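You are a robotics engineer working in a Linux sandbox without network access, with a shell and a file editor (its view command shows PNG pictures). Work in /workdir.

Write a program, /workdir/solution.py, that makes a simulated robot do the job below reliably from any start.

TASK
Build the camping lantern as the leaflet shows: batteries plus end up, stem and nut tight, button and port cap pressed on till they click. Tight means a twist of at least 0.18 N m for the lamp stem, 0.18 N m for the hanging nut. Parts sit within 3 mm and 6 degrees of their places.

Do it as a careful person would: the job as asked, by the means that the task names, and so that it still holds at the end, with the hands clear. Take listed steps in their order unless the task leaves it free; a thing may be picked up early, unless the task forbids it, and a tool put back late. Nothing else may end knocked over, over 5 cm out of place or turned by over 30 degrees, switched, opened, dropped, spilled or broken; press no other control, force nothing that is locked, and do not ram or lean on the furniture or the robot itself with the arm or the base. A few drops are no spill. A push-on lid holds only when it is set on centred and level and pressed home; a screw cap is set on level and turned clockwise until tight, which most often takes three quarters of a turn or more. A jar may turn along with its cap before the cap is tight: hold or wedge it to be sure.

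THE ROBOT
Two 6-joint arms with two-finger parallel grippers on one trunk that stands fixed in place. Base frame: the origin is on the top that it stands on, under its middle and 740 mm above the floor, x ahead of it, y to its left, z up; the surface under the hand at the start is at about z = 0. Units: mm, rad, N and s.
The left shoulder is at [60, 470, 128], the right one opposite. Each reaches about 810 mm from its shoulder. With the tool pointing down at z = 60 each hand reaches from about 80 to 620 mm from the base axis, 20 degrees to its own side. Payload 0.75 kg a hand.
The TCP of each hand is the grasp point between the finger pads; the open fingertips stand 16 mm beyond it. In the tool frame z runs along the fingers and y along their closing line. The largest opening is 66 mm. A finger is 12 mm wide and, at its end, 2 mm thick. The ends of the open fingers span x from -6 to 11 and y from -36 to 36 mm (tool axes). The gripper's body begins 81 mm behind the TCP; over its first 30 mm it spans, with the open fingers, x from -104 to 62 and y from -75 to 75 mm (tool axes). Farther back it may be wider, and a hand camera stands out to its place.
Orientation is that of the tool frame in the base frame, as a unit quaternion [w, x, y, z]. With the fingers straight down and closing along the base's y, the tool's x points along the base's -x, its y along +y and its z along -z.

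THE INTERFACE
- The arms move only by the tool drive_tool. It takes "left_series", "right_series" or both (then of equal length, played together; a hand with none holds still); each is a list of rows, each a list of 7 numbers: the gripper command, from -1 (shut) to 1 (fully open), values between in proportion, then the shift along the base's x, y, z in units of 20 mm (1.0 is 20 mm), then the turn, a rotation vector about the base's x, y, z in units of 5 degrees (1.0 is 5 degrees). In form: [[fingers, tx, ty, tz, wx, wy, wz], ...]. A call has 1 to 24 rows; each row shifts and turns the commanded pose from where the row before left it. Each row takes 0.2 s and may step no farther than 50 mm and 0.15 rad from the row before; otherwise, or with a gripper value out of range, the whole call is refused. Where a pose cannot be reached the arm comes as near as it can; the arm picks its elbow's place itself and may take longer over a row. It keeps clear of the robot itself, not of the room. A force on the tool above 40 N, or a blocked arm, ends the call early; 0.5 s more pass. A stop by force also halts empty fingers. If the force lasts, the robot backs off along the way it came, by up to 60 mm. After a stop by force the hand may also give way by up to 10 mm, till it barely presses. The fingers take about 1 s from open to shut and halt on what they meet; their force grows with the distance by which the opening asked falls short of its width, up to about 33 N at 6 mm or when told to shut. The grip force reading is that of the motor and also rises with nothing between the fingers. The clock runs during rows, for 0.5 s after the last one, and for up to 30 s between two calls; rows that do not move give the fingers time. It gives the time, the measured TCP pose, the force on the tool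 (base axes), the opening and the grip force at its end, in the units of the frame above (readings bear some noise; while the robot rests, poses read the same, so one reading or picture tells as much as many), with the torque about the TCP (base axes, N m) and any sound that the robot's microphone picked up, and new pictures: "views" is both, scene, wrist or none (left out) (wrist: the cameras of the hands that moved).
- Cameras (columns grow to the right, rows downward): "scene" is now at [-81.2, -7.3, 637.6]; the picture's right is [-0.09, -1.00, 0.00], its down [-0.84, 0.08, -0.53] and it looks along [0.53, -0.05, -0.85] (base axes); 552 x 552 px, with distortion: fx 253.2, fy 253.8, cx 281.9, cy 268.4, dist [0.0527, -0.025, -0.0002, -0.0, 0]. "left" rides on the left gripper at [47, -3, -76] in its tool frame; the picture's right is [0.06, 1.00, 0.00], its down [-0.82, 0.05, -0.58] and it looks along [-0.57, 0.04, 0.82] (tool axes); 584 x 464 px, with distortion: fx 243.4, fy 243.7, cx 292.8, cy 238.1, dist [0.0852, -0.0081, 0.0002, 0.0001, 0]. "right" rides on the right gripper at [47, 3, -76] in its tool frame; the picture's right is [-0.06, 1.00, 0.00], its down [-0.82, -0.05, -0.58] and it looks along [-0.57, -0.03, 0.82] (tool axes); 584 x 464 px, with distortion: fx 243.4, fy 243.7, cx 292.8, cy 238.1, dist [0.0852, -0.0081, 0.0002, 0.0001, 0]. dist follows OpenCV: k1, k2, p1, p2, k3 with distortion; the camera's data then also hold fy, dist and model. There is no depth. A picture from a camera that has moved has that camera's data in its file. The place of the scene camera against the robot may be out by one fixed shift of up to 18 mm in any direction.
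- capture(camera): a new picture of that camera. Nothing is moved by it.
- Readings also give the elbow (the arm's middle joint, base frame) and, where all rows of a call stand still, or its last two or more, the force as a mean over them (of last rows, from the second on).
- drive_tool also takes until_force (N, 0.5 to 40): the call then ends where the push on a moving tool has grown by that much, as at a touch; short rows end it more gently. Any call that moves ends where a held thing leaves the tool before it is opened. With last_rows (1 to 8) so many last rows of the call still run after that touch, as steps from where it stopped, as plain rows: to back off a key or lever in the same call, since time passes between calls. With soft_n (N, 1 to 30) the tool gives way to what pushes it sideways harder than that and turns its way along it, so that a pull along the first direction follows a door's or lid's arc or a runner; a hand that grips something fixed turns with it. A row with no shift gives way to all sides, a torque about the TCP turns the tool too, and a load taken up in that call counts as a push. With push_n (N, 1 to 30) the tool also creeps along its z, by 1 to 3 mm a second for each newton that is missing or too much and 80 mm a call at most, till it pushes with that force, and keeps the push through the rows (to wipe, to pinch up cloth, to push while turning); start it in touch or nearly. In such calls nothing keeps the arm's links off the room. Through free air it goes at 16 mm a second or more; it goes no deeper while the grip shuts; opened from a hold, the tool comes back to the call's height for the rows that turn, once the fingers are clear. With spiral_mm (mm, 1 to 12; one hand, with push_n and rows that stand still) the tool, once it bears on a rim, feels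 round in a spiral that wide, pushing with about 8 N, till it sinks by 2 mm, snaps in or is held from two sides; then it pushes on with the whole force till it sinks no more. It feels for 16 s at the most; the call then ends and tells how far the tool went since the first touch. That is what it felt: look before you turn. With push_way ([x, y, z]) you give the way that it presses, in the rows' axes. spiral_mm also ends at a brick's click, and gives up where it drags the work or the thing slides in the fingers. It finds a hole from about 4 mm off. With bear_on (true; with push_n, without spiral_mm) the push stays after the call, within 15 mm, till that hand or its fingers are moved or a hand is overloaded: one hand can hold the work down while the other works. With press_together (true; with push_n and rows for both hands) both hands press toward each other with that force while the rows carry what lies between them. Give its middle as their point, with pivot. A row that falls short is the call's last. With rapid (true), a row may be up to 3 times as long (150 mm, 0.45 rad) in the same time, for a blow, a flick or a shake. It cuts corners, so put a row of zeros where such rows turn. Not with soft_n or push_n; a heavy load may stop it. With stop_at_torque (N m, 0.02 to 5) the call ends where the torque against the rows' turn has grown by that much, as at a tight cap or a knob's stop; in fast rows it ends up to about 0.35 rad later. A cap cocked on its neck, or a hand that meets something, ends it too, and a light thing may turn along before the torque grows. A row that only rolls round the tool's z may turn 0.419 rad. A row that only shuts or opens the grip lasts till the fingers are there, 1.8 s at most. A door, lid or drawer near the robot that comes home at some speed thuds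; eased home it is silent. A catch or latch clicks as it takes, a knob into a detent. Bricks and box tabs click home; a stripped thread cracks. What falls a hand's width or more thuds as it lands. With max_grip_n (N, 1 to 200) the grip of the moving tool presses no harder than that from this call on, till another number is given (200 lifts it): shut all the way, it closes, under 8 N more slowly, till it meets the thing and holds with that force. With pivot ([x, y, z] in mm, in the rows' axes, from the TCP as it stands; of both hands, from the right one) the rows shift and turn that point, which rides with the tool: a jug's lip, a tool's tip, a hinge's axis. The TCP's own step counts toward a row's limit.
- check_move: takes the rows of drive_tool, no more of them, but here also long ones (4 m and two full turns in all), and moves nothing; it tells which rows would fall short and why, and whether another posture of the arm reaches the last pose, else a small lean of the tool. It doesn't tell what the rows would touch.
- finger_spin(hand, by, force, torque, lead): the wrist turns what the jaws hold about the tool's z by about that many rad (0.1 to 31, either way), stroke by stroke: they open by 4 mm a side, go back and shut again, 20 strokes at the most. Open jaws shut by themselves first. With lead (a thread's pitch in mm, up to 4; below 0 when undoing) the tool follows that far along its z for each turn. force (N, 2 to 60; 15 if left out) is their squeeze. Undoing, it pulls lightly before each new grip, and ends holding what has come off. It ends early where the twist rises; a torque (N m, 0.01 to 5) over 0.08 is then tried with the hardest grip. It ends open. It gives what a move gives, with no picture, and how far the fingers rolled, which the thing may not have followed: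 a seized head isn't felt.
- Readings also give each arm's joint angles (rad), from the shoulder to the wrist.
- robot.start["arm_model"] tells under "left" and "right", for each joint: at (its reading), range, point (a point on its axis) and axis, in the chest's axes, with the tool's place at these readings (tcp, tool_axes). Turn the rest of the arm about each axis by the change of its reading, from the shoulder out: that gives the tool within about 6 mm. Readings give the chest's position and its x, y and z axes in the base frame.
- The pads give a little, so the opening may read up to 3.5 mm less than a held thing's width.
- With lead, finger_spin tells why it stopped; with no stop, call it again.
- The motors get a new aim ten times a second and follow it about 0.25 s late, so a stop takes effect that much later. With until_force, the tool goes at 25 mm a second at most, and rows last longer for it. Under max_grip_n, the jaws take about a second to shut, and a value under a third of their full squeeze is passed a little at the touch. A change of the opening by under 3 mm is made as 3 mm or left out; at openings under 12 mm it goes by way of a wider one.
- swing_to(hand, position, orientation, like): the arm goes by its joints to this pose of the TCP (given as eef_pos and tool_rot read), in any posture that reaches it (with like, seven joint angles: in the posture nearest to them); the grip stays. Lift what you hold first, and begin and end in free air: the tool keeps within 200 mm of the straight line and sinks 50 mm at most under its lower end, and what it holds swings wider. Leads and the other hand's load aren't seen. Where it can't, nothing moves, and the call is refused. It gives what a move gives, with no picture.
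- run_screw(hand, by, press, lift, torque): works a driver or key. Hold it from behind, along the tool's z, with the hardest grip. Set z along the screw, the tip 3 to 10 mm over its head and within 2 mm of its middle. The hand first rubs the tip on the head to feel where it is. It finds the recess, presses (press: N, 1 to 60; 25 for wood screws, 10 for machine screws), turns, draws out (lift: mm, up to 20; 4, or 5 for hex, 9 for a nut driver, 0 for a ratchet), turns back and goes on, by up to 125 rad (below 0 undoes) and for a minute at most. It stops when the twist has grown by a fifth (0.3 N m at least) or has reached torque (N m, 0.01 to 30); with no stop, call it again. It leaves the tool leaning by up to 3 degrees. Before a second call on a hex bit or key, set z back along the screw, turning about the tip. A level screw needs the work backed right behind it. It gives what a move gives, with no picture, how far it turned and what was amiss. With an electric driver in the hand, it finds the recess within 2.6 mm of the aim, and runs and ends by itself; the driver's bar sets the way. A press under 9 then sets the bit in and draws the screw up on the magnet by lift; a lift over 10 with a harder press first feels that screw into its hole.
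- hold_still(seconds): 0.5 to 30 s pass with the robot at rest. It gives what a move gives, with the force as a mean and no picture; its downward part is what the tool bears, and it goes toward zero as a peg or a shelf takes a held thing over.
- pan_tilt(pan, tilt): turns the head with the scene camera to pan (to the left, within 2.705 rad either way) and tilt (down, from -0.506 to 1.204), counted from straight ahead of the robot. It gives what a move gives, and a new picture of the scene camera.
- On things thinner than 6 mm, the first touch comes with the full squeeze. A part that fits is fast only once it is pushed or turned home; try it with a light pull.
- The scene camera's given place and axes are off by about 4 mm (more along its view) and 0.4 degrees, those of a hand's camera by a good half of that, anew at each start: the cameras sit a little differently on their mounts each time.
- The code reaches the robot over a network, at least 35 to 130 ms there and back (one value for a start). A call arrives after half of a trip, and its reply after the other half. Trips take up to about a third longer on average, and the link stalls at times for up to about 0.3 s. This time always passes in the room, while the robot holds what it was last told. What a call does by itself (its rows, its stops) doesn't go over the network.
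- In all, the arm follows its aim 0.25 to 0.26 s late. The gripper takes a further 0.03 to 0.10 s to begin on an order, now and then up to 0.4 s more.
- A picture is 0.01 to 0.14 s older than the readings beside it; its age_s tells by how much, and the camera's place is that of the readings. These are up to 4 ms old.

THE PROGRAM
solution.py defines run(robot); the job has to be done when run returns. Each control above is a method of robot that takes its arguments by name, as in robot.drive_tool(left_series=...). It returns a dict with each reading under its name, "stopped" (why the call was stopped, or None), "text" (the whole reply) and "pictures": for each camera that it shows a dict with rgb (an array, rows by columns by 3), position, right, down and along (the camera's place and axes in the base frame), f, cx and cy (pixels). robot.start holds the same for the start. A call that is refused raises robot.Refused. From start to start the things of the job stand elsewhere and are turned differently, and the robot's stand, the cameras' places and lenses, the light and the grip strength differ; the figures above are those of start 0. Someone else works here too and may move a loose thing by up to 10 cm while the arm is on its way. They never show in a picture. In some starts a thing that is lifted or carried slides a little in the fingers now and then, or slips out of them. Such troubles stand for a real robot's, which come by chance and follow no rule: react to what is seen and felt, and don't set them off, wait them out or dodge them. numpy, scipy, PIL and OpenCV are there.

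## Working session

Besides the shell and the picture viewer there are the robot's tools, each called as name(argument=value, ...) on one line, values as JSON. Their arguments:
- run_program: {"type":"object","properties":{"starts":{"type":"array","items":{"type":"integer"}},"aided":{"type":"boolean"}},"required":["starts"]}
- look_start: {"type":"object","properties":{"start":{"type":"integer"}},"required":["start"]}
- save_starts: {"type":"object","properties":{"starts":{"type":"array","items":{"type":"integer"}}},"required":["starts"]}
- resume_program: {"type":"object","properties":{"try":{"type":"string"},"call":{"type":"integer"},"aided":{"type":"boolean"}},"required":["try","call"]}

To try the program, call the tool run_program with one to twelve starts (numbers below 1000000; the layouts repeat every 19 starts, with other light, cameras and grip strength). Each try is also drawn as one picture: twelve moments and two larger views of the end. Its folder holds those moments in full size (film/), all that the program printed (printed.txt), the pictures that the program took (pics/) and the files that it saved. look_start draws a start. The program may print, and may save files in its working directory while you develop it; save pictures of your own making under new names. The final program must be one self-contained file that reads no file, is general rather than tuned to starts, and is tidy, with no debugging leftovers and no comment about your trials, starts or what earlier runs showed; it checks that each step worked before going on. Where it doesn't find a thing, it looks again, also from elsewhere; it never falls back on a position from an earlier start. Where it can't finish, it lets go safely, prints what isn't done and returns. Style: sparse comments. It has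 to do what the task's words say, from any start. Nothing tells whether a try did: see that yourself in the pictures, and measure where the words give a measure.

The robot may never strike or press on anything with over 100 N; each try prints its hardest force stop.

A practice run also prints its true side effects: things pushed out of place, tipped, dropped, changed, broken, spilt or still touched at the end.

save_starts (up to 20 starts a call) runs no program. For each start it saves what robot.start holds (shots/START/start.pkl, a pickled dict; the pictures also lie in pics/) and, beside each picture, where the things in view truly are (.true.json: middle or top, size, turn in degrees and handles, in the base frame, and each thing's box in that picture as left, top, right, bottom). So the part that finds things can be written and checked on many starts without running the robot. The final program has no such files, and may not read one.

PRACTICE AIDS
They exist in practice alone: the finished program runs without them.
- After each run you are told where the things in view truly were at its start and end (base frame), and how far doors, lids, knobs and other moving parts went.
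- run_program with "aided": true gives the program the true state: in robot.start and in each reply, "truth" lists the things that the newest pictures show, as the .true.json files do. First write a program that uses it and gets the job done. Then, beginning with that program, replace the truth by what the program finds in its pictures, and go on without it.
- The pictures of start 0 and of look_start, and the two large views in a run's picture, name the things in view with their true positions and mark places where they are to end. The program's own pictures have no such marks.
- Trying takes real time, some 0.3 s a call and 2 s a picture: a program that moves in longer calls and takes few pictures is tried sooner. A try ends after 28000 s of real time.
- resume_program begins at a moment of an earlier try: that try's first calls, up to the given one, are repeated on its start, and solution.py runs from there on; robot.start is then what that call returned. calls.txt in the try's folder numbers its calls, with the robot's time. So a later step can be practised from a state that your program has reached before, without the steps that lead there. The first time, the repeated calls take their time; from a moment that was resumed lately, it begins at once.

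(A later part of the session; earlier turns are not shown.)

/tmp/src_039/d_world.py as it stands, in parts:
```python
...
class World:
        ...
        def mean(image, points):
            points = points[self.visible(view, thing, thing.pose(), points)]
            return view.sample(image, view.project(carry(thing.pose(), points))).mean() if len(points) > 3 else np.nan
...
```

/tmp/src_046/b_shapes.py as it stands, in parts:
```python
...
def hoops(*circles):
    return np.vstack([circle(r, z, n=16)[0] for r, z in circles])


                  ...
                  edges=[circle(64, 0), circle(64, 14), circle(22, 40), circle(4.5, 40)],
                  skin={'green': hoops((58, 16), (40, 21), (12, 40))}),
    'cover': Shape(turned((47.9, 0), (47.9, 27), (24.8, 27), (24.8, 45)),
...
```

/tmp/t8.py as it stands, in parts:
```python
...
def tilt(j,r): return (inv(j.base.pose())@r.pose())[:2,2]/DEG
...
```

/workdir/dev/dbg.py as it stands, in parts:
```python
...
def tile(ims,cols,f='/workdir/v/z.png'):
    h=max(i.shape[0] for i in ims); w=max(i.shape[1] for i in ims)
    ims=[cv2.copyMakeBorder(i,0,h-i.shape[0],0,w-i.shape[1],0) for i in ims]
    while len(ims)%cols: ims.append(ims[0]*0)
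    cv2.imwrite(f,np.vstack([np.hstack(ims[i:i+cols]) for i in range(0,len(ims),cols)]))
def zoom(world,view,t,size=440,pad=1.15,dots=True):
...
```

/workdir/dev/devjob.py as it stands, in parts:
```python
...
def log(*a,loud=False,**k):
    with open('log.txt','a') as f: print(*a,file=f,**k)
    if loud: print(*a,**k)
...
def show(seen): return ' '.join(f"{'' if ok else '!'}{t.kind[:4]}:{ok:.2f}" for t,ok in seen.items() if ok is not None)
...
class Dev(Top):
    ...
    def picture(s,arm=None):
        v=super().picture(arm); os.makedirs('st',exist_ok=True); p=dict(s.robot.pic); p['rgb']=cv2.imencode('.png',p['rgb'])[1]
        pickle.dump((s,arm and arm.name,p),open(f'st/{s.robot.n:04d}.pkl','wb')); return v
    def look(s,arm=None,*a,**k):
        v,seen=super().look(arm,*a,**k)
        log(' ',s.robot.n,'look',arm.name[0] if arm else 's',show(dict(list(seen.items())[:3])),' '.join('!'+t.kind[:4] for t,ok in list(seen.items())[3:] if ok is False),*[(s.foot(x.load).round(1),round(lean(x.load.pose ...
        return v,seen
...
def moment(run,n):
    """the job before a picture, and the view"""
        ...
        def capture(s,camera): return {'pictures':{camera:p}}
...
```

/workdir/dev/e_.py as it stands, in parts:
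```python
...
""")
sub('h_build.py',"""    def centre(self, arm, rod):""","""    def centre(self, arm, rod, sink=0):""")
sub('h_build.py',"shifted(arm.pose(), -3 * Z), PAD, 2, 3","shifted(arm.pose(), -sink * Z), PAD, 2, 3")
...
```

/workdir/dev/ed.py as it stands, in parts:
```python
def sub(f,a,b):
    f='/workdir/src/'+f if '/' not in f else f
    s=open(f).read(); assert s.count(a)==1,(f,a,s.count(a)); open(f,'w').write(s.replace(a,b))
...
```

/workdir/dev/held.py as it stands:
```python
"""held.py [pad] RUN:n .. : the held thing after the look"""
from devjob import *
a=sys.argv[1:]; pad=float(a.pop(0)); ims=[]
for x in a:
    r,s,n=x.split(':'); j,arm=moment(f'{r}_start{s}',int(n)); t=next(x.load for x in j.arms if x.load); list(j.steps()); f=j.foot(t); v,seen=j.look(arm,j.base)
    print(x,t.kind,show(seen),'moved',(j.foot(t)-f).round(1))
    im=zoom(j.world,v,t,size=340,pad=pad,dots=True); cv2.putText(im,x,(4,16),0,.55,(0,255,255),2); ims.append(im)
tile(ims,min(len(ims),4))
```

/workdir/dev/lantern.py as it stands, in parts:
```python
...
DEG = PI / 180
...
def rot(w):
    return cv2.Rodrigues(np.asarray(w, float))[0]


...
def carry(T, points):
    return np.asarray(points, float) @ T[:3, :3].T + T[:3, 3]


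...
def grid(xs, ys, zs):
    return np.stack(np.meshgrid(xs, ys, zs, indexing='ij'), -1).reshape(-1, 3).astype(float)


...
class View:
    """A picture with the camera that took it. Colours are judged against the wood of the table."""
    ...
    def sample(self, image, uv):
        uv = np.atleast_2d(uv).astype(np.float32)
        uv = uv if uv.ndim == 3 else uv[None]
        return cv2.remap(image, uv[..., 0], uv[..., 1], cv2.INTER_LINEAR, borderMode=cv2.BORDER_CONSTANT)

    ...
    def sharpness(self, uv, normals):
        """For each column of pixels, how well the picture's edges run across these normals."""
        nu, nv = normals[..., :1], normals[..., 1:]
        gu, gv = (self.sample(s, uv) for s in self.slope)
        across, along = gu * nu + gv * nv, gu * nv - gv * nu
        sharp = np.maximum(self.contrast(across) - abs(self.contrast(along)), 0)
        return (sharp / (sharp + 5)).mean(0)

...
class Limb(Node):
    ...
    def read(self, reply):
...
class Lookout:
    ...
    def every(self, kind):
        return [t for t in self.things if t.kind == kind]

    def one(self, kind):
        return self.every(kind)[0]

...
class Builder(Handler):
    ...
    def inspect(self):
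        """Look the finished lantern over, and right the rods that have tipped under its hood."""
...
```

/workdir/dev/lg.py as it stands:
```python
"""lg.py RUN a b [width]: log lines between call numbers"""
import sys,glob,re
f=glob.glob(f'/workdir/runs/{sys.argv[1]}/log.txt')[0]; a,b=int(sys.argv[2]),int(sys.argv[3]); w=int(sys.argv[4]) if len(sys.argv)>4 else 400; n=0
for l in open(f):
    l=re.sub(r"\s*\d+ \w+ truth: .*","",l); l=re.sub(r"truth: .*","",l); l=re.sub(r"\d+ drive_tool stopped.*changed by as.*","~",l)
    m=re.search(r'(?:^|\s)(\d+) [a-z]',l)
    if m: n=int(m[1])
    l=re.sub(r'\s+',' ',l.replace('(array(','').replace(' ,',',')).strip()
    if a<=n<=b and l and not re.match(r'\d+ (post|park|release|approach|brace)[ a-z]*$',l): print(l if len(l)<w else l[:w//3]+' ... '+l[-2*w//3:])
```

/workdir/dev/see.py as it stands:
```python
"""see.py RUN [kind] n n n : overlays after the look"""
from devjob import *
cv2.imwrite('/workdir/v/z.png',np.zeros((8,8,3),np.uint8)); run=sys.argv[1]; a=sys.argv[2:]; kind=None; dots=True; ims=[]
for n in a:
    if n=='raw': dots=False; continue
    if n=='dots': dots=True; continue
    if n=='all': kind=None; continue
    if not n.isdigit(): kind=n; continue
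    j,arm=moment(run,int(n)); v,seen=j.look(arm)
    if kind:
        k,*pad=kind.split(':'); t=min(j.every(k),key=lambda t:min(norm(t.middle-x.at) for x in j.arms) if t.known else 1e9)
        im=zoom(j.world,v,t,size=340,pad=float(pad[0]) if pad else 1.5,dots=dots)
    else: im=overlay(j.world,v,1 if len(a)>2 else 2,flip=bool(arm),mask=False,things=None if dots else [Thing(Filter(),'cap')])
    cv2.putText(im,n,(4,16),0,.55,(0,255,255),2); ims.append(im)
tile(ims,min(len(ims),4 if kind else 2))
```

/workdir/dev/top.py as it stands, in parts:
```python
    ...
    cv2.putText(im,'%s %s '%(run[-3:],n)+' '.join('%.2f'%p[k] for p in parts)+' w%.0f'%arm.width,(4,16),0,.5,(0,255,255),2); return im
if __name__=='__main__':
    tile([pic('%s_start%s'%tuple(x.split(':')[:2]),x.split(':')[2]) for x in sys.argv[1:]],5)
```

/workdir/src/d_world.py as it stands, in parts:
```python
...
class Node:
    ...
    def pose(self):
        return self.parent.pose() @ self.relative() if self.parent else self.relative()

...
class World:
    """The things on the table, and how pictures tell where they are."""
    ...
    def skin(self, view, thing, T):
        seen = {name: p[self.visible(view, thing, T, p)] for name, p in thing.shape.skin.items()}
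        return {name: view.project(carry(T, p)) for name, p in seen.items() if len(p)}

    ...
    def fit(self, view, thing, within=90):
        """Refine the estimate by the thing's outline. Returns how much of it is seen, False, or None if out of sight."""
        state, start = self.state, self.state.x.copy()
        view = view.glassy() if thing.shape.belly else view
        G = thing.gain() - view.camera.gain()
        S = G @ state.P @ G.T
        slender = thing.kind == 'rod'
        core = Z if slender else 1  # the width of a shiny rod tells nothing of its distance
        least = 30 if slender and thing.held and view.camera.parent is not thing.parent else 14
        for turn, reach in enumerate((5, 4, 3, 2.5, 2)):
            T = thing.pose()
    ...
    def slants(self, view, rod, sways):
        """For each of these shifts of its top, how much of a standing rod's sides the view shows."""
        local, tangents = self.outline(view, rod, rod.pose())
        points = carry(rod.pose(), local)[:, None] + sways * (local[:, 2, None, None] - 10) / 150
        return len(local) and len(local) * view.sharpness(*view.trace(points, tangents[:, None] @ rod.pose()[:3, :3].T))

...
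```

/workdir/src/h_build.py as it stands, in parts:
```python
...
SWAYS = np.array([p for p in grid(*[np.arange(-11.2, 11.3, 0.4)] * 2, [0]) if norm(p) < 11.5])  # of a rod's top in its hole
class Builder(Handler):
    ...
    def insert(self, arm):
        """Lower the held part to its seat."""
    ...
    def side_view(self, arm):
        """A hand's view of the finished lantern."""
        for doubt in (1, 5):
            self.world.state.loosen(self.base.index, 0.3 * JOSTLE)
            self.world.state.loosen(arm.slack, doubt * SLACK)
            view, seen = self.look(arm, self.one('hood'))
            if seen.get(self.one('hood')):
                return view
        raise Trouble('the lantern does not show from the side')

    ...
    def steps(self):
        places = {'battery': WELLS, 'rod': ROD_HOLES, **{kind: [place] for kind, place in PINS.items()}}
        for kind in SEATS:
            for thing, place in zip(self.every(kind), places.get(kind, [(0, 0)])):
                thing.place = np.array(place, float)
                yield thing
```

View /workdir/v/z.png

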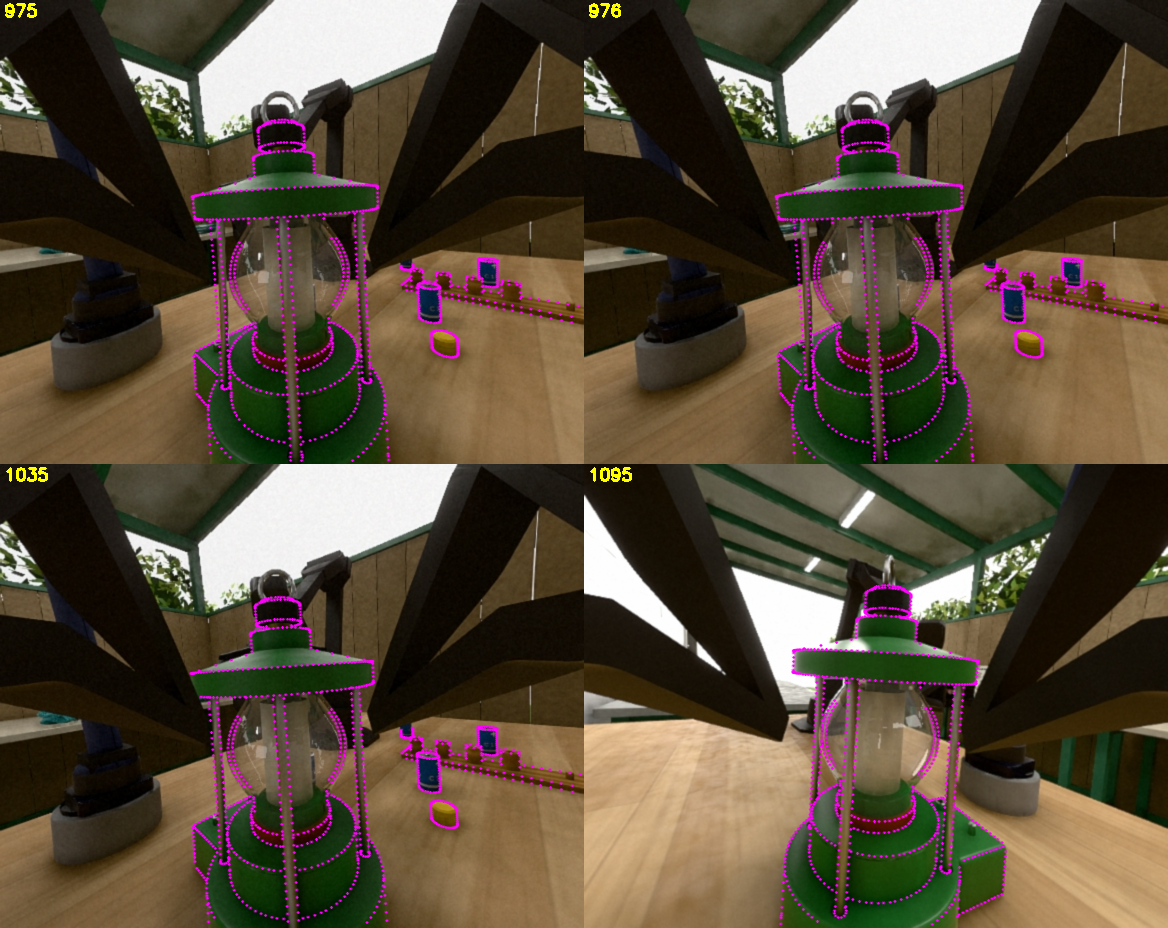

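```bash
cd /workdir/dev && python - <<'E'
from ed import *
sub('h_build.py',"""            view, seen = self.look(arm, self.one('hood'))
            if seen.get(self.one('hood')):
""","""            view, seen = self.look(arm, self.base)
            if seen.get(self.one('hood')):
""")
sub('b_shapes.py',"hoops((58, 16), (40, 21), (12, 40))","hoops((64, 7), (58, 16), (40, 21), (12, 40))")
E
cd .. && python build.py && cd dev && cat > /tmp/side3.py <<'E'
import sys; sys.path.insert(0,'/workdir/dev')
from devjob import *
import re
for d in sorted(glob.glob('/workdir/runs/%s_*'%sys.argv[1])):
    run=d.split('/')[-1]; L=open(d+'/log.txt',errors='ignore').read(); print(run)
    for m in re.finditer(r'(\d+) SWAYS(.*)',L):
        chunks=re.split(r'\n\d+ post [lr] *\n(?=\d+ post|\d+ detour| +\d+ drive)',L[:m.start()])[-4:]
        ns=[int(re.findall(r'(\d+) look [lr]',c)[0]) for c in chunks]
        S=[-0.03*(SWAYS**2).sum(1) for _ in range(4)]; T={}; info=[]
        for n in ns:
            j,arm=moment(run,n); list(j.steps()); v,seen=j.look(arm,j.base); info+=['%.2f/%.2f'%(seen[j.base] or 0,seen[j.one('hood')] or 0)]
            for s,rod in zip(S,j.every('rod')): s+=j.world.slants(v,rod,SWAYS)
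            tr=j.robot.capture('x')['pictures']['x'].get('truth') or []
            tr=tr['things'] if isinstance(tr,dict) else tr
            for t in tr: T[t['name'],tuple(t['centre'])]=t
        out=[]
        if T:
            b=[t for t in T.values() if 'base' in t['name']][0]; c=np.mean([t['centre'][:2] for t in T.values() if any(k in t['name'] for k in ('cover','seal','stem','nut'))],0)
            R=np.array([t['centre'][:2] for t in T.values() if 'guard' in t['name']])
        for s,rod in zip(S,j.every('rod')):
            e=''
            if T:
                h=c+(rot(Z*b['yaw']*DEG)@[*rod.place,0])[:2]; e=((R-h)[norm(R-h,axis=1).argmin()]*150/70).round()
            out.append('%s/%s'%(SWAYS[s.argmax()][:2].round(1),e))
        print(ns,*info,*out)
E
python /tmp/side3.py 048
```

```text
2151 lines
048_start126
[965, 968, 972, 975] 0.77/0.89 0.76/0.88 0.75/0.89 0.70/0.89 [ 0.4 -0.8]/[-0.  1.] [ 0.8 -0.8]/[0. 1.] [ 0. -8.]/[ 0. -7.] [ 8.  -0.8]/[8. 1.]
[1045, 1048, 1053, 1056] 0.74/0.91 0.81/0.87 0.79/0.86 0.72/0.91 [ 0.8 -0.8]/[-0.  1.] [ 0.4 -0.8]/[0. 1.] [-1.2 -6.4]/[-2. -5.] [ 5.2 -2. ]/[ 6. -1.]
048_start129
[1062, 1065, 1069, 1074] 0.69/0.00 0.67/0.00 0.71/0.00 0.67/0.00 [-2.   8.4]/[-0.  9.] [5.2 7.2]/[7. 8.] [ 0.4 -0.4]/[ 0. -0.] [ 4. -8.]/[ 4. -7.]
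048_start134
[939, 942, 946, 950] 0.64/0.77 0.68/0.83 0.77/0.84 0.80/0.78 [-7.2 -3.2]/[-8. -4.] [ 6.4 -4.4]/[ 5. -5.] [-1.6 -0.4]/[-1. -0.] [-7.2  5.2]/[-8.  7.]
[1016, 1018, 1022, 1026] 0.67/0.86 0.77/0.84 0.74/0.86 0.82/0.79 [0.8 0. ]/[0. 0.] [-5.2  4. ]/[-6.  4.] [-0.8  0. ]/[-1. -0.] [4.  5.6]/[5. 7.]
[1061, 1063, 1067, 1071] 0.70/0.86 0.73/0.82 0.75/0.83 0.80/0.85 [1.2 0.8]/[0. 0.] [-0.4  0.8]/[-2. -0.] [-1.2  0. ]/[-1. -0.] [-0.4 -1.2]/[-1. -2.]
048_start137
[900, 903, 907, 912] 0.72/0.72 0.74/0.77 0.75/0.88 0.65/0.77 [9.2 4. ]/[10.  3.] [-5.6  6. ]/[-7.  7.] [ 8.8 -2.8]/[ 7. -4.] [-0.4 -5.6]/[ 0. -8.]
[1002, 1004, 1008, 1013] 0.71/0.84 0.80/0.79 0.68/0.86 0.65/0.81 [ 1.2 -0.8]/[ 1. -2.] [1.2 1.2]/[1. 2.] [0.8 1.2]/[-0. -0.] [-3.6 -2. ]/[-3. -4.]
```

```bash
cd /workdir/dev && python - <<'E'
from ed import *
sub('h_build.py',"""            if seen.get(self.one('hood')):
""","""            if max(seen.get(thing) or 0 for thing in (self.base, self.one('hood'))) > 0.6:
""")
E
cd .. && python build.py && cd dev && python lg.py 046_start127 1150 1262 230 | grep -av "^$" | head -60
```

```text
2151 lines
1150 confirm r hood [ 0.4 0.3 172.4] tilt 0.4
1150 install hood [ 0.4 0.3 172.4] tilt 0.4
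1150 install nut
1150 survey
1154 look s leaf:0.84 base:0.74 hood:0.72 !seal
1154 survey
1154 hunt nut
1156 look r leaf:0.59
1156 hunt nut [ 503. -193. 16.] lean 90 yaw -84
1156 pick r nut -84 -30
1158 look r nut:0.74 leaf:0.74
1160 look r nut:0.75 leaf:0.81
1163 look r nut:0.76
1168 look r nut:0.72 leaf:0.81 [-336., -213.9, 67.2]), 89.9, 0.7152685, 31.7)
1168 pick r nut -84 -30 w31.7
1173 look r hood:0.76 [ 0.9, -4.8, 245.7]), 2.4, 0.71409154, 31.7)
1174 look l hood:0.90 [ 1.9, -4.8, 245.3]), 2.4, 0.71808237, 31.7)
(0.9 0.2 237.1 F2)(1.2 0.5 236.2 F2) 1177 look r hood:0.81 [ 0.7, 0.4, 236.1]), 1.4, 0.7925407, 31.7)
1178 look l hood:0.90 [ 1.2, 0.4, 236. ]), 1.6, 0.75817776, 31.7)
(-0.3 0.8 233.6 F2)(-0.4 -1.6 232.8 F2)(1.1 1.2 231.6 F1)(0.6 1.5 230.6 F1)( ...  1.1 224.6 F2)(0.0 0.8 224.2 F3)(0.3 0.6 224.1 F3)(0.3 0.5 224.1 F4)(0.3 0.5 224.1 F7)~ 1192 look r hood:0.79 [ -1.2, -0.1, 244.2]), 0.4, 0.7932009, 31.7)
1193 look l hood:0.90 [ -0.5, -0.1, 244. ]), 0.7, 0.7274579, 31.7)
(-0.9 1.0 245.8 F1)~ 1196 look r hood:0.79 !stem [ -2.1, 2.3, 244.9]), 0.7, 0.7881614, 31.7)
1197 look l hood:0.90 [ -1.6, 2.3, 244.7]), 0.8, 0.7776402, 31.7)
(-1.0 -1.5 245.2 F-3)(0.8 -0.8 242.8 F-3)(1.2 -0.8 243.2 F-2)(1.4 0.1 241.6  ... 4.6 F7)(0.4 -0.7 224.6 F9)(0.2 -0.7 224.6 F10)(-0.1 -0.7 224.4 F11)(0.1 -0.8 224.3 F13)~ 1217 look r hood:0.81 [ 0.4, -0.5, 244.9]), 0.6, 0.8138334, 31.7)
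1218 look l hood:0.90 [ 1., -0.4, 244.8]), 0.6, 0.7384741, 31.7)
(-0.0 -1.6 238.0 F0)(0.6 -0.2 235.6 F0) 1221 look r hood:0.84 [ 0.2, -0.5, 235.6]), 0.3, 0.8000624, 31.7)
1222 look l hood:0.90 [ 0.6, -0.5, 235.6]), 0.3, 0.8150248, 31.7)
(0.3 0.5 233.7 F0)(0.0 0.9 232.7 F1)(-0.1 0.4 230.4 F1)(1.0 0.7 229.0 F-1)(0 ... 3 226.2 F2)(-0.1 0.5 224.0 F0)(-0.1 0.2 224.3 F3)(-0.1 0.2 224.3 F3)(-0.1 0.1 224.3 F3)~ 1235 look r hood:0.79 [ -0.6, 1.9, 245. ]), 0.8, 0.7808497, 31.7)
1236 look l hood:0.91 [ -0.1, 1.9, 244.9]), 0.7, 0.64810264, 31.7)
(-1.6 1.0 241.5 F-2)(-2.0 0.3 238.4 F-2)(-1.3 0.1 236.8 F-1)(-0.7 0.5 235.5 F-2) 1241 look r hood:0.83 [ -0.7, 0.1, 235.1]), 0.2, 0.80402386, 31.7)
1242 look l hood:0.90 [ -0.2, 0.1, 235. ]), 0.3, 0.81677365, 31.7)
(-0.1 0.1 235.2 F-0)(-1.0 -0.9 232.8 F-0)(-1.0 -0.3 230.7 F-0)(-0.2 0.7 229. ... F-1)(-0.3 -0.0 223.6 F-0)(-0.2 -0.2 223.6 F8)(-0.2 -0.4 223.5 F9)(-0.5 -0.5 223.4 F10)~ 1255 look r hood:0.79 [ -0.7, -1.2, 242.8]), 1.6, 0.7920398, 31.7)
1256 look l hood:0.90 [ -0.1, -1.2, 242.7]), 1.7, 0.73694503, 31.7)
1256 install nut TROUBLE the nut does not go on
1256 install nut
1256 survey
1261 look s leaf:0.88 base:0.78 hood:0.76 !seal [-569.3, 53.6, 293.3]), 61.5, 0.6862591, 31.7)
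1261 survey
```

```bash
cd /workdir/dev && python lg.py 046_start127 1262 1310 260 | grep -av "^$" | head -24; for r in /workdir/runs/046_*; do python - $r <<'E'
import sys,re
L=open(sys.argv[1]+'/log.txt',errors='ignore').read()
i=L.rindex('confirm'); i=L.rindex('release',0,L.rindex('release',0,i)); k=L.rindex(' look ',0,i)
print(sys.argv[1][-3:],re.findall(r'pick (\w nut \S+ \S+) w',L)[-1],' '.join('%s/%s'%(z,f) for z,f in re.findall(r'\(\S+ \S+ (\S+) F(\S+)\)',L[k:i])[-7:]), re.findall(r'confirm \w nut (.*tilt.*)',L)[-1])
E
done; python held.py 1.6 046:127:1241 046:127:1242 046:127:1221 046:127:1222
```

```text
1266 look r hood:0.80 [ 1., 4.1, 240.6]), 0.7, 0.77679896, 31.7)
1267 look l !hood:0.00 !seal [ 1.3, 3.9, 240.5]), 0.9, 0.7746827, 31.7)
(-0.5 1.1 240.2 F4)(-0.7 0.1 237.1 F5)(-0.5 -0.1 234.7 F2) 1271 look r hood:0.82 [ -0.3, 0.1, 234.7]), 0.3, 0.80042416, 31.7)
1272 look l hood:0.88 [ -0.3, -0.1, 234.7]), 0.3, 0.8192394, 31.7)
(0.5 -0.2 230.8 F1)(-0.4 -0.9 228.2 F-0)(-0.1 -0.8 227.9 F4)(-0.1 -0.3 225.3 F0)(0.2 -0.2 225.0 F2)(0.4 0.1 223.5 F5)(0.3 -0.0 221.5 F2)
1283 confirm r nut
1284 look r hood:0.75
1285 look l hood:0.86
1286 confirm r nut [ -0.2 0.6 218.9] tilt 1.4
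1292 look l base:0.94 hood:0.78
1293 look r hood:0.93
1294 detour r 49
[-154.5 0.01 z246.1] 1302 look l hood:0.76 !nut
126 r nut -53 0 229.4/4 228.8/4 225.6/3 224.4/3 223.6/3 222.8/6 219.6/4 [ -0.3   0.7 217.6] tilt 0.5
127 r nut -84 -30 230.8/1 228.2/-0 227.9/4 225.3/0 225.0/2 223.5/5 221.5/2 [ -0.2   0.6 218.9] tilt 1.4
128 r nut 61 -30 228.9/3 225.3/4 223.5/2 222.6/4 222.2/4 222.3/3 220.7/4 [  0.1   0.  218.1] tilt 1.6
129 r nut -11 -30 226.4/4 224.1/4 222.8/3 222.7/6 222.7/8 222.6/11 217.8/5 [ -0.6   0.2 217.5] tilt 0.7
130 r nut 78 0 228.3/2 225.3/1 224.5/2 222.9/4 222.8/5 221.6/4 218.2/4 [ -0.8   0.4 218.9] tilt 2.2
131 r nut -12 -30 230.4/5 229.8/2 228.5/5 226.0/4 223.0/2 222.1/2 219.7/5 [ -0.    0.2 218. ] tilt 1.6
132 r nut -75 -30 232.0/5 229.3/4 229.0/4 225.7/4 224.0/2 221.7/4 219.6/3 [  0.3  -0.2 217.8] tilt 1.3
133 r nut 97 -30 230.1/2 228.7/2 226.2/1 224.1/0 222.3/2 221.8/1 220.7/2 [ -0.1  -0.  218.1] tilt 1.8
134 r nut 120 -30 230.6/0 228.6/1 226.8/1 224.2/2 223.5/2 223.1/5 219.3/2 [  0.5  -0.1 217.8] tilt 1.0
135 r nut 55 -30 229.6/4 226.3/3 226.5/3 224.4/3 223.6/4 221.7/4 218.5/4 [  0.1   0.  218.5] tilt 1.9
136 r nut -27 -30 231.8/5 228.7/6 227.1/3 226.4/2 223.5/4 221.9/5 220.3/5 [ -0.   -0.1 218. ] tilt 1.3
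137 r nut 177 -30 230.8/3 228.1/3 227.2/4 225.8/4 223.9/4 222.7/4 220.8/4 [  0.2   0.8 217.2] tilt 1.1
046:127:1241 nut hood:0.83 stem:0.63 nut:0.80 moved [ 0.  -0.4 -0.4]
046:127:1242 nut hood:0.90 cove:0.66 stem:0.58 seal:0.72 nut:0.82 moved [ 0.5  0.  -0.1]
046:127:1221 nut hood:0.84 stem:0.54 nut:0.80 moved [-0.5 -0.3 -0. ]
046:127:1222 nut hood:0.90 cove:0.71 stem:0.56 seal:0.78 nut:0.82 moved [ 0.4  0.  -0. ]
```

View /workdir/v/z.png

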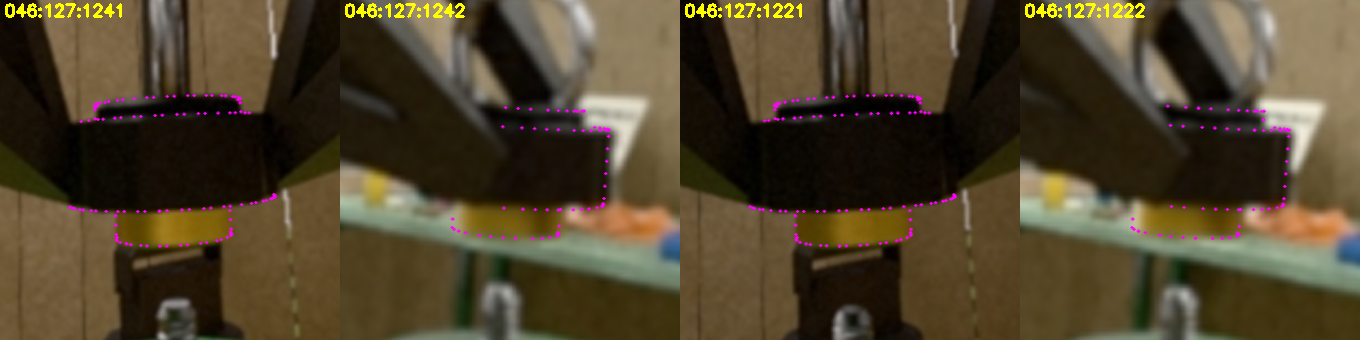

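```bash
cd /workdir/dev && python lg.py 046_start130 1255 1330 170 | grep -av "^$" | grep -a "look\|TROU\|pick" | head -24; python lg.py 046_start135 60 175 150 | grep -a "look\|TROU\|pick\|move\|hunt" | head -40; python see.py 046_start130 dots all 1279 1280; cp ../v/z.png /tmp/z1.png;  python see.py 046_start135 dots all 103 104; python -c "
import cv2,numpy as np
cv2.imwrite('/workdir/v/z.png',np.vstack([cv2.imread('/tmp/z1.png'),cv2.imread('/workdir/v/z.png')]))"
```

```text
1255 look l hood:0.90 [ -1.9, 6.2, 248.3]), 0.8, 0.89728695, 40.0)
(1.0 2.7 236.4 F6) 1257 look r hood:0.72 [ 1., 2.7, 236.4]), 1.1, 0.7158486, 40.0)
1258 look l hood:0.96 [ 0.5, 2.8, 236.3]), 1.0, 0.9619674, 40.0)
1262 look r hood:0.71 [ 0.5, 2.7, 236.2]), 1.0, 0.7080343, 40.0)
1263 look l hood:0.87 [ -0.2, 1.3, 236.2]), 1.0, 0.86952794, 40.0)
(-1.0 0.1 233.6 F3)(0.6 -0.3 229.5 F-10)(-0.8 -0.2 227.2 ... .9 F10)(0.2 -0.4 219.9 F9)~(0.5 -0.2 217.6 F8)~ 1275 look r hood:0.71 [ 1.4, -0.9, 248.7]), 0.9, 0.70705366, 40.0)
1276 look l hood:0.45 !refl [ -6.1, -7.3, 242.8]), 0.2, 0.45091584, 40.0)
(-4.5 -2.5 232.6 F2) 1278 look r hood:0.70 [ -4.5, -2.5, 232.6]), 0.7, 0.6980944, 40.0)
1279 look l !hood:0.00 !refl [ -4.5, -2.5, 232.6]), 0.7, False, 40.0)
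1280 look r hood:0.71 [ -4.5, -2.5, 232.6]), 0.7, 0.70709497, 40.0)
1281 look l hood:0.45 !refl [ -4.3, -0.8, 232.9]), 0.6, 0.45224193, 40.0)
1281 install hood TROUBLE the base is not where it was
1286 look s leaf:0.81 hood:0.87 rack:0.71 [533.7, 20.5, 267.8]), 18.6, 0.87370986, 40.0)
1291 look r hood:0.73 [ -1.2, -1.4, 239.5]), 0.5, 0.7296088, 40.0)
1292 look l hood:0.91 [ -0., 0.3, 240.2]), 0.4, 0.9078483, 40.0)
(0.2 0.6 238.9 F5)(-0.2 0.6 237.0 F2)(0.2 0.1 233.6 F2) 1296 look r hood:0.72 [ 0.2, 0.1, 233.6]), 1.3, 0.7151719, 40.0)
1297 look l hood:0.94 [ 0.4, 0.4, 233.5]), 1.2, 0.9367131, 40.0)
1300 look r hood:0.71 [ 0.4, 0.3, 233.3]), 1.3, 0.7118207, 40.0)
1301 look l hood:0.83 [ 0., -0.5, 233.4]), 1.3, 0.8259479, 40.0)
1330 look r hood:0.73
61 look s leaf:0.89 base:0.81 hood:0.81
61 move battery [131. 164. 0.]
61 move base
61 pick r base 71 0
64 look r base:0.87 leaf:0.87 cove:0.83
66 look r base:0.87 leaf:0.82 cove:0.84
69 look r base:0.82 !leaf:0.00
72 pick r base 71 0 w7.2
83 look s leaf:0.94 hood:0.80 cove:0.76
83 move base [185. -15. -0.]
83 pick l button 38 0
86 look l butt:0.88 leaf:0.83 base:0.72
88 look l butt:0.93 base:0.61 !batt
92 look l butt:0.87 base:0.54
96 look l butt:0.93 base:0.82 [-104.2, 62.7, 55.1]), 0.4, 0.9307364, 23.2)
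96 pick l button 38 0 w23.2
101 look l !base:0.00 [-18., -86.2, 70.4]), 1.5, 0.87192506, 23.2)
102 look r !base:0.00 [-17.6, -86.7, 70.3]), 1.5, 0.9726701, 23.2)
103 look l !base:0.00 [-17.8, -86.7, 70.4]), 1.5, 0.87239033, 23.2)
104 look r !base:0.00 [-17.7, -86.8, 70.3]), 1.7, 0.9707098, 23.2)
104 install button TROUBLE the base is not where it was
109 look s leaf:0.88 hood:0.82 cove:0.76 [-490., 202.9, 278.9]), 0.3, None, 23.2)
114 look l base:0.78 [-21.5, -86.1, 61.7]), 0.6, 0.98284024, 23.2)
115 look r !base:0.00 batt:0.84 [-21.4, -86.1, 61.2]), 1.2, 0.9340361, 23.2)
(0.1 -1.7 60.3 F1)(1.6 -1.6 58.8 F1) 118 look l base:0.78 [-16.5, -86.6, 59.4]), 0.8, 0.9828048, 23.2)
119 look r base:0.64 batt:0.79 [-16.4, -86.6, 58.9]), 1.8, 0.8373096, 23.2)
129 look l base:0.80
130 look r base:0.67 batt:0.79
137 look r base:0.79 !cove:0.00
138 look l base:0.82
148 look s leaf:0.88 base:0.79 hood:0.81
148 move base
148 pick r base 12 0
151 look r base:0.91
153 look r base:0.89 leaf:0.94
156 look r base:0.87 leaf:0.97 !nut
159 pick r base 12 0 w7.6
170 look s leaf:0.88 hood:0.79 cove:0.77
170 move base [185. -19. -0.]
170 pick r cap 58 -20
```

View /workdir/v/z.png

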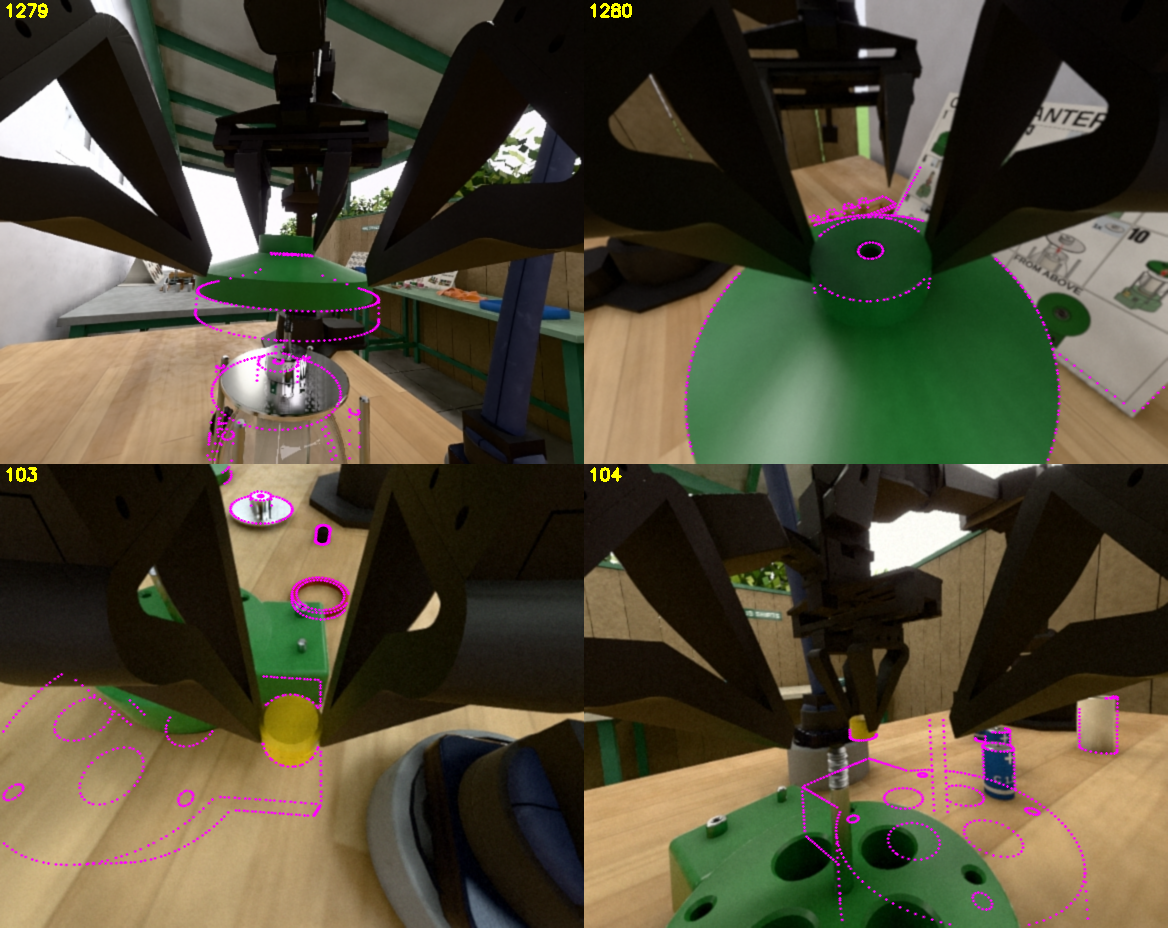

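```bash
cd /workdir/dev && cat > /tmp/hs.py <<'E'
import sys; sys.path.insert(0,'/workdir/dev')
from devjob import *
for c in '046:130:1276:hood 048:129:1016:hood 048:126:975:hood 046:127:1267:hood 046:126:1034:hood 046:127:1110:hood 046:131:1217:hood 046:132:1236:hood 046:133:1163:hood 046:136:1163:hood 046:130:1203:reflector 046:131:1156:reflector 046:134:1065:reflector 046:135:1189:reflector 046:136:1221:nut 046:133:512:stem 046:134:101:cap'.split():
    r,s,n,k=c.split(':'); j,arm=moment(f'{r}_start{s}',int(n)); t=j.one(k); p=carry(inv(arm.pose()),t.at)
    v,seen=j.look(arm,t if r=='048' else j.base)
    print(c,arm.name,show(seen),(arm.pose()[:3,:3]@(carry(inv(arm.pose()),t.at)-p)).round(1))
E
python /tmp/hs.py
```

```text
046:130:1276:hood left hood:0.90 stem:0.77 !refl:0.00 [ 0.1 -0.5  0. ]
048:129:1016:hood left hood:0.46 !leaf:0.00 !base:0.00 !cove:0.00 !batt:0.00 !batt:0.00 !seal:0.00 !nut:0.00 [ 2.8 -1.9  8.7]
048:126:975:hood right hood:0.89 base:0.72 cove:0.60 seal:0.64 nut:0.58 butt:0.91 [ 0.3 -0.  -0.7]
046:127:1267:hood left hood:0.87 !stem:0.00 nut:0.76 butt:0.84 [-0.6  0.2  0.7]
046:126:1034:hood left !hood:0.00 refl:0.90 [ 0.3 -0.6  1.3]
046:127:1110:hood left !hood:0.00 refl:0.79 [-0.  -0.7 -0.8]
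046:131:1217:hood left hood:0.81 refl:0.85 [-1.9  0.1  0.4]
046:132:1236:hood left hood:0.47 !refl:0.00 [-6.1  2.9  0.8]
046:133:1163:hood left !hood:0.00 refl:0.88 [ 0.3 -0.5  1.4]
046:136:1163:hood left hood:0.84 refl:0.84 [ 0.5 -0.5  1.6]
046:130:1203:reflector left stem:0.78 !refl:0.00 [-0.1 -0.9  4.2]
046:131:1156:reflector left stem:0.83 !refl:0.00 [-0.2 -1.   7.6]
046:134:1065:reflector right stem:0.89 !refl:0.00 !seal:0.00 [ 1.3 -0.7  7.2]
046:135:1189:reflector left stem:0.74 !refl:0.00 [-0.7 -0.5  6.4]
046:136:1221:nut left hood:0.91 stem:0.68 seal:0.83 nut:0.62 cap:0.98 [-0.   0.4 -0.2]
046:133:512:stem right base:0.58 cove:0.67 rack:0.74 !stem:0.00 rod:0.92 rod:0.64 !rod:0.00 diff:0.72 butt:0.97 cap:0.59 [-0.2 -0.6 -0.5]
046:134:101:cap left base:0.74 refl:0.73 batt:0.75 seal:0.83 butt:0.80 !cap:0.00 [-0.5  0.4  0.5]
```

```bash
cd /workdir/dev && cat > /tmp/hs2.py <<'E'
import sys; sys.path.insert(0,'/workdir/dev')
from devjob import *
ims=[]
for c in '048:129:1016:hood 046:126:1034:hood 046:127:1110:hood 046:132:1236:hood 046:130:1203:reflector 046:131:1156:reflector 046:134:1065:reflector 046:134:1068:reflector'.split():
    r,s,n,k=c.split(':'); j,arm=moment(f'{r}_start{s}',int(n)); t=j.one(k)
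    v=j.picture(arm); ims.append(zoom(j.world,v,t,size=380,pad=1.6 if k=='hood' else 2,dots=True))
tile(ims,4)
E
python /tmp/hs2.py
```

```text
(no output)
```

View /workdir/v/z.png

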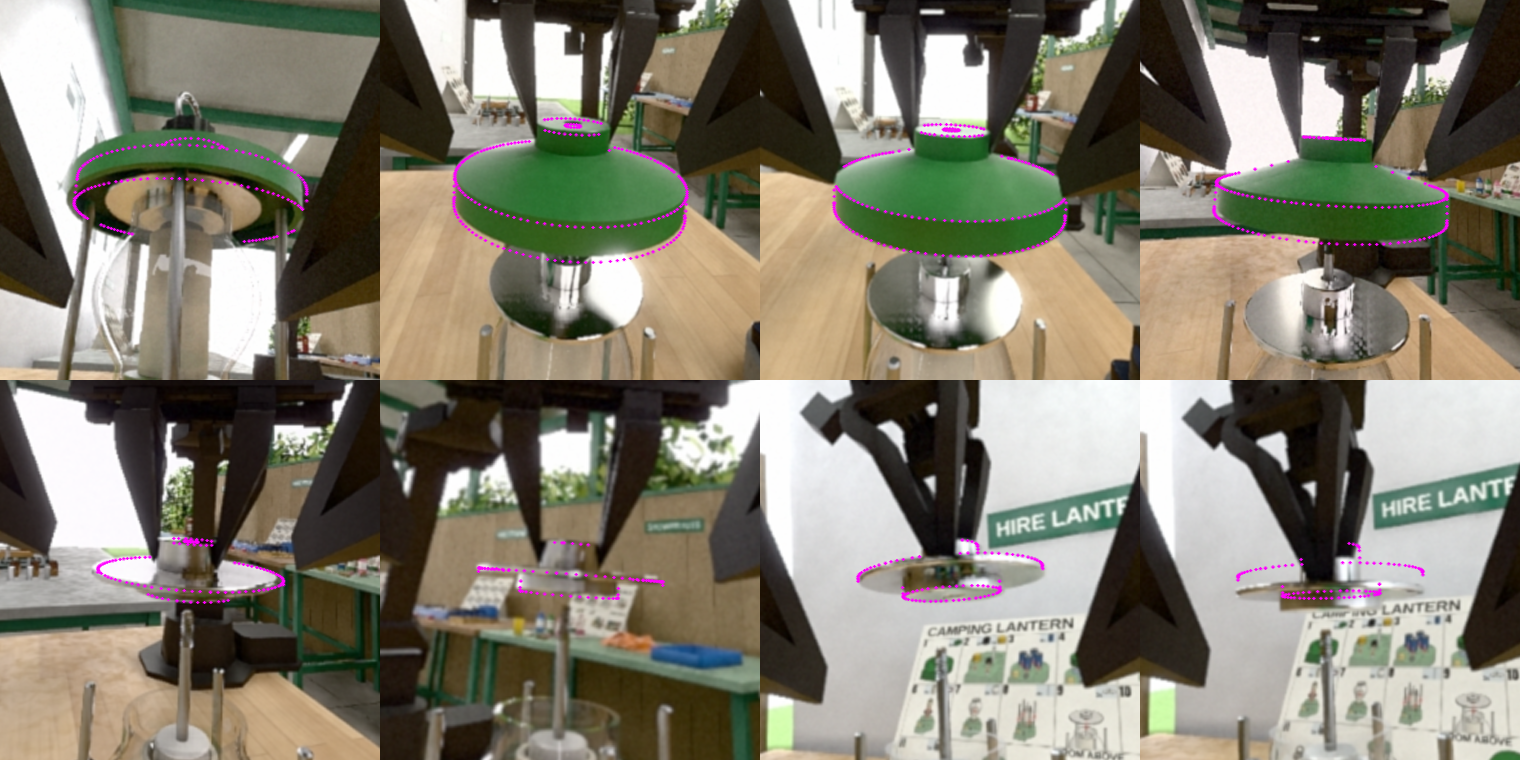

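```bash
cd /workdir/dev && cat > /tmp/hs3.py <<'E'
import sys; sys.path.insert(0,'/workdir/dev')
from devjob import *
import inspect,textwrap
src=textwrap.dedent(inspect.getsource(World.fit)).replace("    faint =","    if thing.kind in ('hood','reflector','stem'): __import__('builtins').print('   ',thing.kind,'doubt %.0f support %.2f surprise %.0f colour %.2f'%(doubt,support,surprise,colour),LOG); LOG.clear()\n    faint =").replace("    state, start","    LOG.clear()\n    state, start")
lantern.LOG=[]; exec(src,lantern.__dict__); World.fit=lantern.fit
m=View.match
def match(s,uv,n,skin,reach,stride):
    r=m(s,uv,n,skin,reach,stride); r1=m(s,uv,n,skin,6,1); lantern.LOG.append('%s %.2f|%s %.2f'%(*r,*r1)); return r
View.match=match
for c in '048:129:1016:hood 046:126:1034:hood 046:127:1110:hood 046:132:1236:hood 046:133:1163:hood 046:130:1203:reflector 046:131:1156:reflector 046:134:1065:reflector'.split():
    r,s,n,k=c.split(':'); j,arm=moment(f'{r}_start{s}',int(n)); t=j.one(k); print(c)
    v,seen=j.look(arm,t if r=='048' else j.base)
E
python /tmp/hs3.py
```

```text
048:129:1016:hood
    hood doubt 18 support 0.46 surprise 6 colour 0.85 ['[ 4. 11.] 0.59|[0.5 7. ] 0.49', '[5. 8.] 0.59|[5. 7.] 0.56', '[2. 8.] 0.53|[3.  6.5] 0.52']
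046:126:1034:hood
    hood doubt 17 support 0.17 surprise 6 colour 0.75 ['[-9.  -7.5] 0.56|[0.5 3. ] 0.56', '[-7. -8.] 0.57|[ 1. -7.] 0.56', '[-7.5 -9. ] 0.58|[-2. -7.] 0.55']
    reflector doubt 17 support 0.90 surprise 0 colour 0.76 ['[-1.5  1.5] 0.63|[-1.5  1.5] 0.63', '[1.  2.5] 0.77|[1.  2.5] 0.77', '[0.  4.5] 0.65|[0.  4.5] 0.65']
046:127:1110:hood
    hood doubt 17 support 0.33 surprise 3 colour 0.70 ['[-3.5 -8.5] 0.61|[-3.5 -7. ] 0.58', '[-3.  -8.5] 0.61|[-1.  -0.5] 0.60', '[-2.  -8.5] 0.61|[-3. -7.] 0.57']
    reflector doubt 19 support 0.79 surprise 1 colour 0.90 ['[ 0.5 -0.5] 0.74|[ 0.5 -0.5] 0.74', '[-0.5 -1. ] 0.77|[-0.5 -1. ] 0.77', '[ 1. -2.] 0.73|[ 1. -2.] 0.73']
046:132:1236:hood
    hood doubt 17 support 0.47 surprise 13 colour 0.53 ['[-3.  -7.5] 0.57|[-4.  -6.5] 0.57', '[-14.5  -2. ] 0.56|[-3.  -6.5] 0.56', '[-13.5  -2.5] 0.59|[ 1. -2.] 0.59']
    reflector doubt 5 support 0.84 surprise 47 colour 0.97 ['[5.  0.5] 0.68|[7.  0.5] 0.77']
046:133:1163:hood
    hood doubt 16 support 0.42 surprise 11 colour 0.89 ['[  2. -14.] 0.58|[-2.  -0.5] 0.57', '[  2.5 -12.5] 0.60|[-3.5 -1. ] 0.58', '[ -0.5 -12.5] 0.62|[-2.   0.5] 0.59']
    reflector doubt 18 support 0.88 surprise 1 colour 0.97 ['[1.  2.5] 0.84|[1.  2.5] 0.84']
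046:130:1203:reflector
    stem doubt 12 support 0.78 surprise 3 colour 1.00 ['[0. 8.] 0.68|[0.5 1. ] 0.68']
    reflector doubt 6 support 0.76 surprise 46 colour 0.92 ['[ 4. -5.] 0.75|[ 4. -5.] 0.75']
046:131:1156:reflector
    stem doubt 9 support 0.83 surprise 8 colour 1.00 ['[0.5 9. ] 0.72|[-5.5  3.5] 0.61']
    reflector doubt 2 support 0.33 surprise 0 colour 0.40 []
046:134:1065:reflector
    stem doubt 10 support 0.89 surprise 8 colour 1.00 ['[-0.5  9. ] 0.72|[-1.  3.] 0.67']
    reflector doubt 5 support 0.15 surprise 4 colour 1.00 ['[ 1.5 -4. ] 0.32|[ 1.5 -4. ] 0.32']
```

```bash
cd /workdir/dev && cat > bench.py <<'E'
"""bench.py RUNGLOB stride variant.. : refit saved hand pictures with other alignment settings"""
from devjob import *
import re,collections
from multiprocessing import Pool
cv2.setNumThreads(1)
P={}
_rate=World.rate
def match(self, uv, normals, skin, reach, stride):
    best,far=np.zeros(2),reach
    uv, normals = uv[::1 + len(uv) // 120], normals[::1 + len(uv) // 120]
    for reach, stride in ((reach, stride), (stride, 0.5)):
        steps = np.arange(-(reach // stride), reach // stride + 1) * stride
        shifts = best + grid(steps, steps, [0])[:, :2]
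        score = self.sharpness(uv[:, None] + shifts, normals[:, None])
        if skin:
            colours = np.vstack([self.sample(self.colour[name], p[:, None] + shifts) for name, p in skin.items()])
            score += (colours.mean(0) - score) * min(len(colours) / 30, P['c'])
        score=score-P['l']*(shifts**2).sum(1)/far**2
        best = shifts[score.argmax()]
    return best, score.max()
View.match=match
V=[tuple(map(float,v.split(','))) for v in sys.argv[3:]]
def one(c):
    run,n,k=c; out=[]
    for P['l'],P['c'] in V:
        j,arm=moment(run,n)
        ts=[t for t in j.things if t.kind[:4]==k and t.known]
        first=min(ts,key=lambda t:norm(t.middle-arm.at)) if ts else None
        v,seen=j.look(arm,first); out.append({(t.kind+'H'*t.held+'F'*t.fitted,j.things.index(t)):s for t,s in seen.items() if s is not None})
    return c,out
if __name__=='__main__':
    C=[]
    for d in sorted(glob.glob('/workdir/runs/'+sys.argv[1])):
        C+=[(d.split('/')[-1],int(n),k) for n,k in re.findall(r'(\d+) look [lr] !?(\w*)',open(d+'/log.txt',errors='ignore').read())]
    R=Pool(2).map(one,C[::int(sys.argv[2])],8); pickle.dump(R,open('/tmp/bench.pkl','wb'))
    S=collections.defaultdict(lambda:np.zeros((len(V),3)))
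    for c,out in R:
        for i,o in enumerate(out):
            for (k,_),s in o.items(): S[k][i]+=(1,not s,s); S['ALL'][i]+=(1,not s,s)
    print(V)
    for k,s in sorted(S.items()):
        if np.ptp(s[:,1])>0 or np.ptp(s[:,2])>.5: print('%-11s %5d'%(k,s[0,0]),*['| %4d %+6.1f'%(r[1],r[2]-s[0,2]) for r in s])
E
export OMP_NUM_THREADS=1 OPENBLAS_NUM_THREADS=1; time python bench.py '046_*' 3 0,.5 .05,.5 .1,.5 0,.3 .06,.3
```

```text
[(0.0, 0.5), (0.05, 0.5), (0.1, 0.5), (0.0, 0.3), (0.06, 0.3)]
ALL          4882 |  246   +0.0 |  247   +0.2 |  241   +3.5 |  243   +2.9 |  241   +4.7
base          648 |    8   +0.0 |    9   -0.3 |    8   +0.4 |    8   +0.6 |    8   +0.7
buttonF       426 |    5   +0.0 |    5   -0.2 |    5   +0.1 |    6   -0.4 |    6   -0.4
capF          370 |   11   +0.0 |   11   +0.0 |   10   +0.8 |   10   +0.8 |   10   +0.8
coverF        314 |   54   +0.0 |   55   -0.5 |   54   -0.1 |   52   +0.9 |   53   +0.4
diffuser       99 |    6   +0.0 |    6   -0.1 |    6   -0.0 |    5   +0.5 |    5   +0.5
globe          55 |   16   +0.0 |   16   +0.2 |   16   +0.3 |   17   -0.1 |   17   -0.0
hoodH          32 |    2   +0.0 |    2   -0.0 |    2   -0.0 |    1   +0.5 |    2   +0.0
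leaflet       237 |    7   +0.0 |    6   +0.5 |    7   -0.3 |    6   +0.8 |    6   +0.8
nut           155 |   15   +0.0 |   16   -0.4 |   15   +0.0 |   16   -0.5 |   15   +0.0
nutF           48 |   25   +0.0 |   25   -0.0 |   26   -0.5 |   24   +0.5 |   25   -0.0
rack          174 |    5   +0.0 |    5   +0.0 |    6   -0.5 |    5   +0.2 |    6   -0.4
reflectorH     27 |    2   +0.0 |    2   +0.1 |    0   +1.7 |    2   +0.1 |    2   +0.1
sealF         213 |   12   +0.0 |   13   -0.7 |   11   -0.4 |   14   -1.2 |   11   +0.5
stem           26 |    3   +0.0 |    3   +0.1 |    2   +0.6 |    2   +0.7 |    3   +0.0
stemF         368 |   20   +0.0 |   18   +1.4 |   18   +1.7 |   20   +0.8 |   17   +2.8
real	5m27.815s
user	10m32.022s
sys	0m5.606s
```

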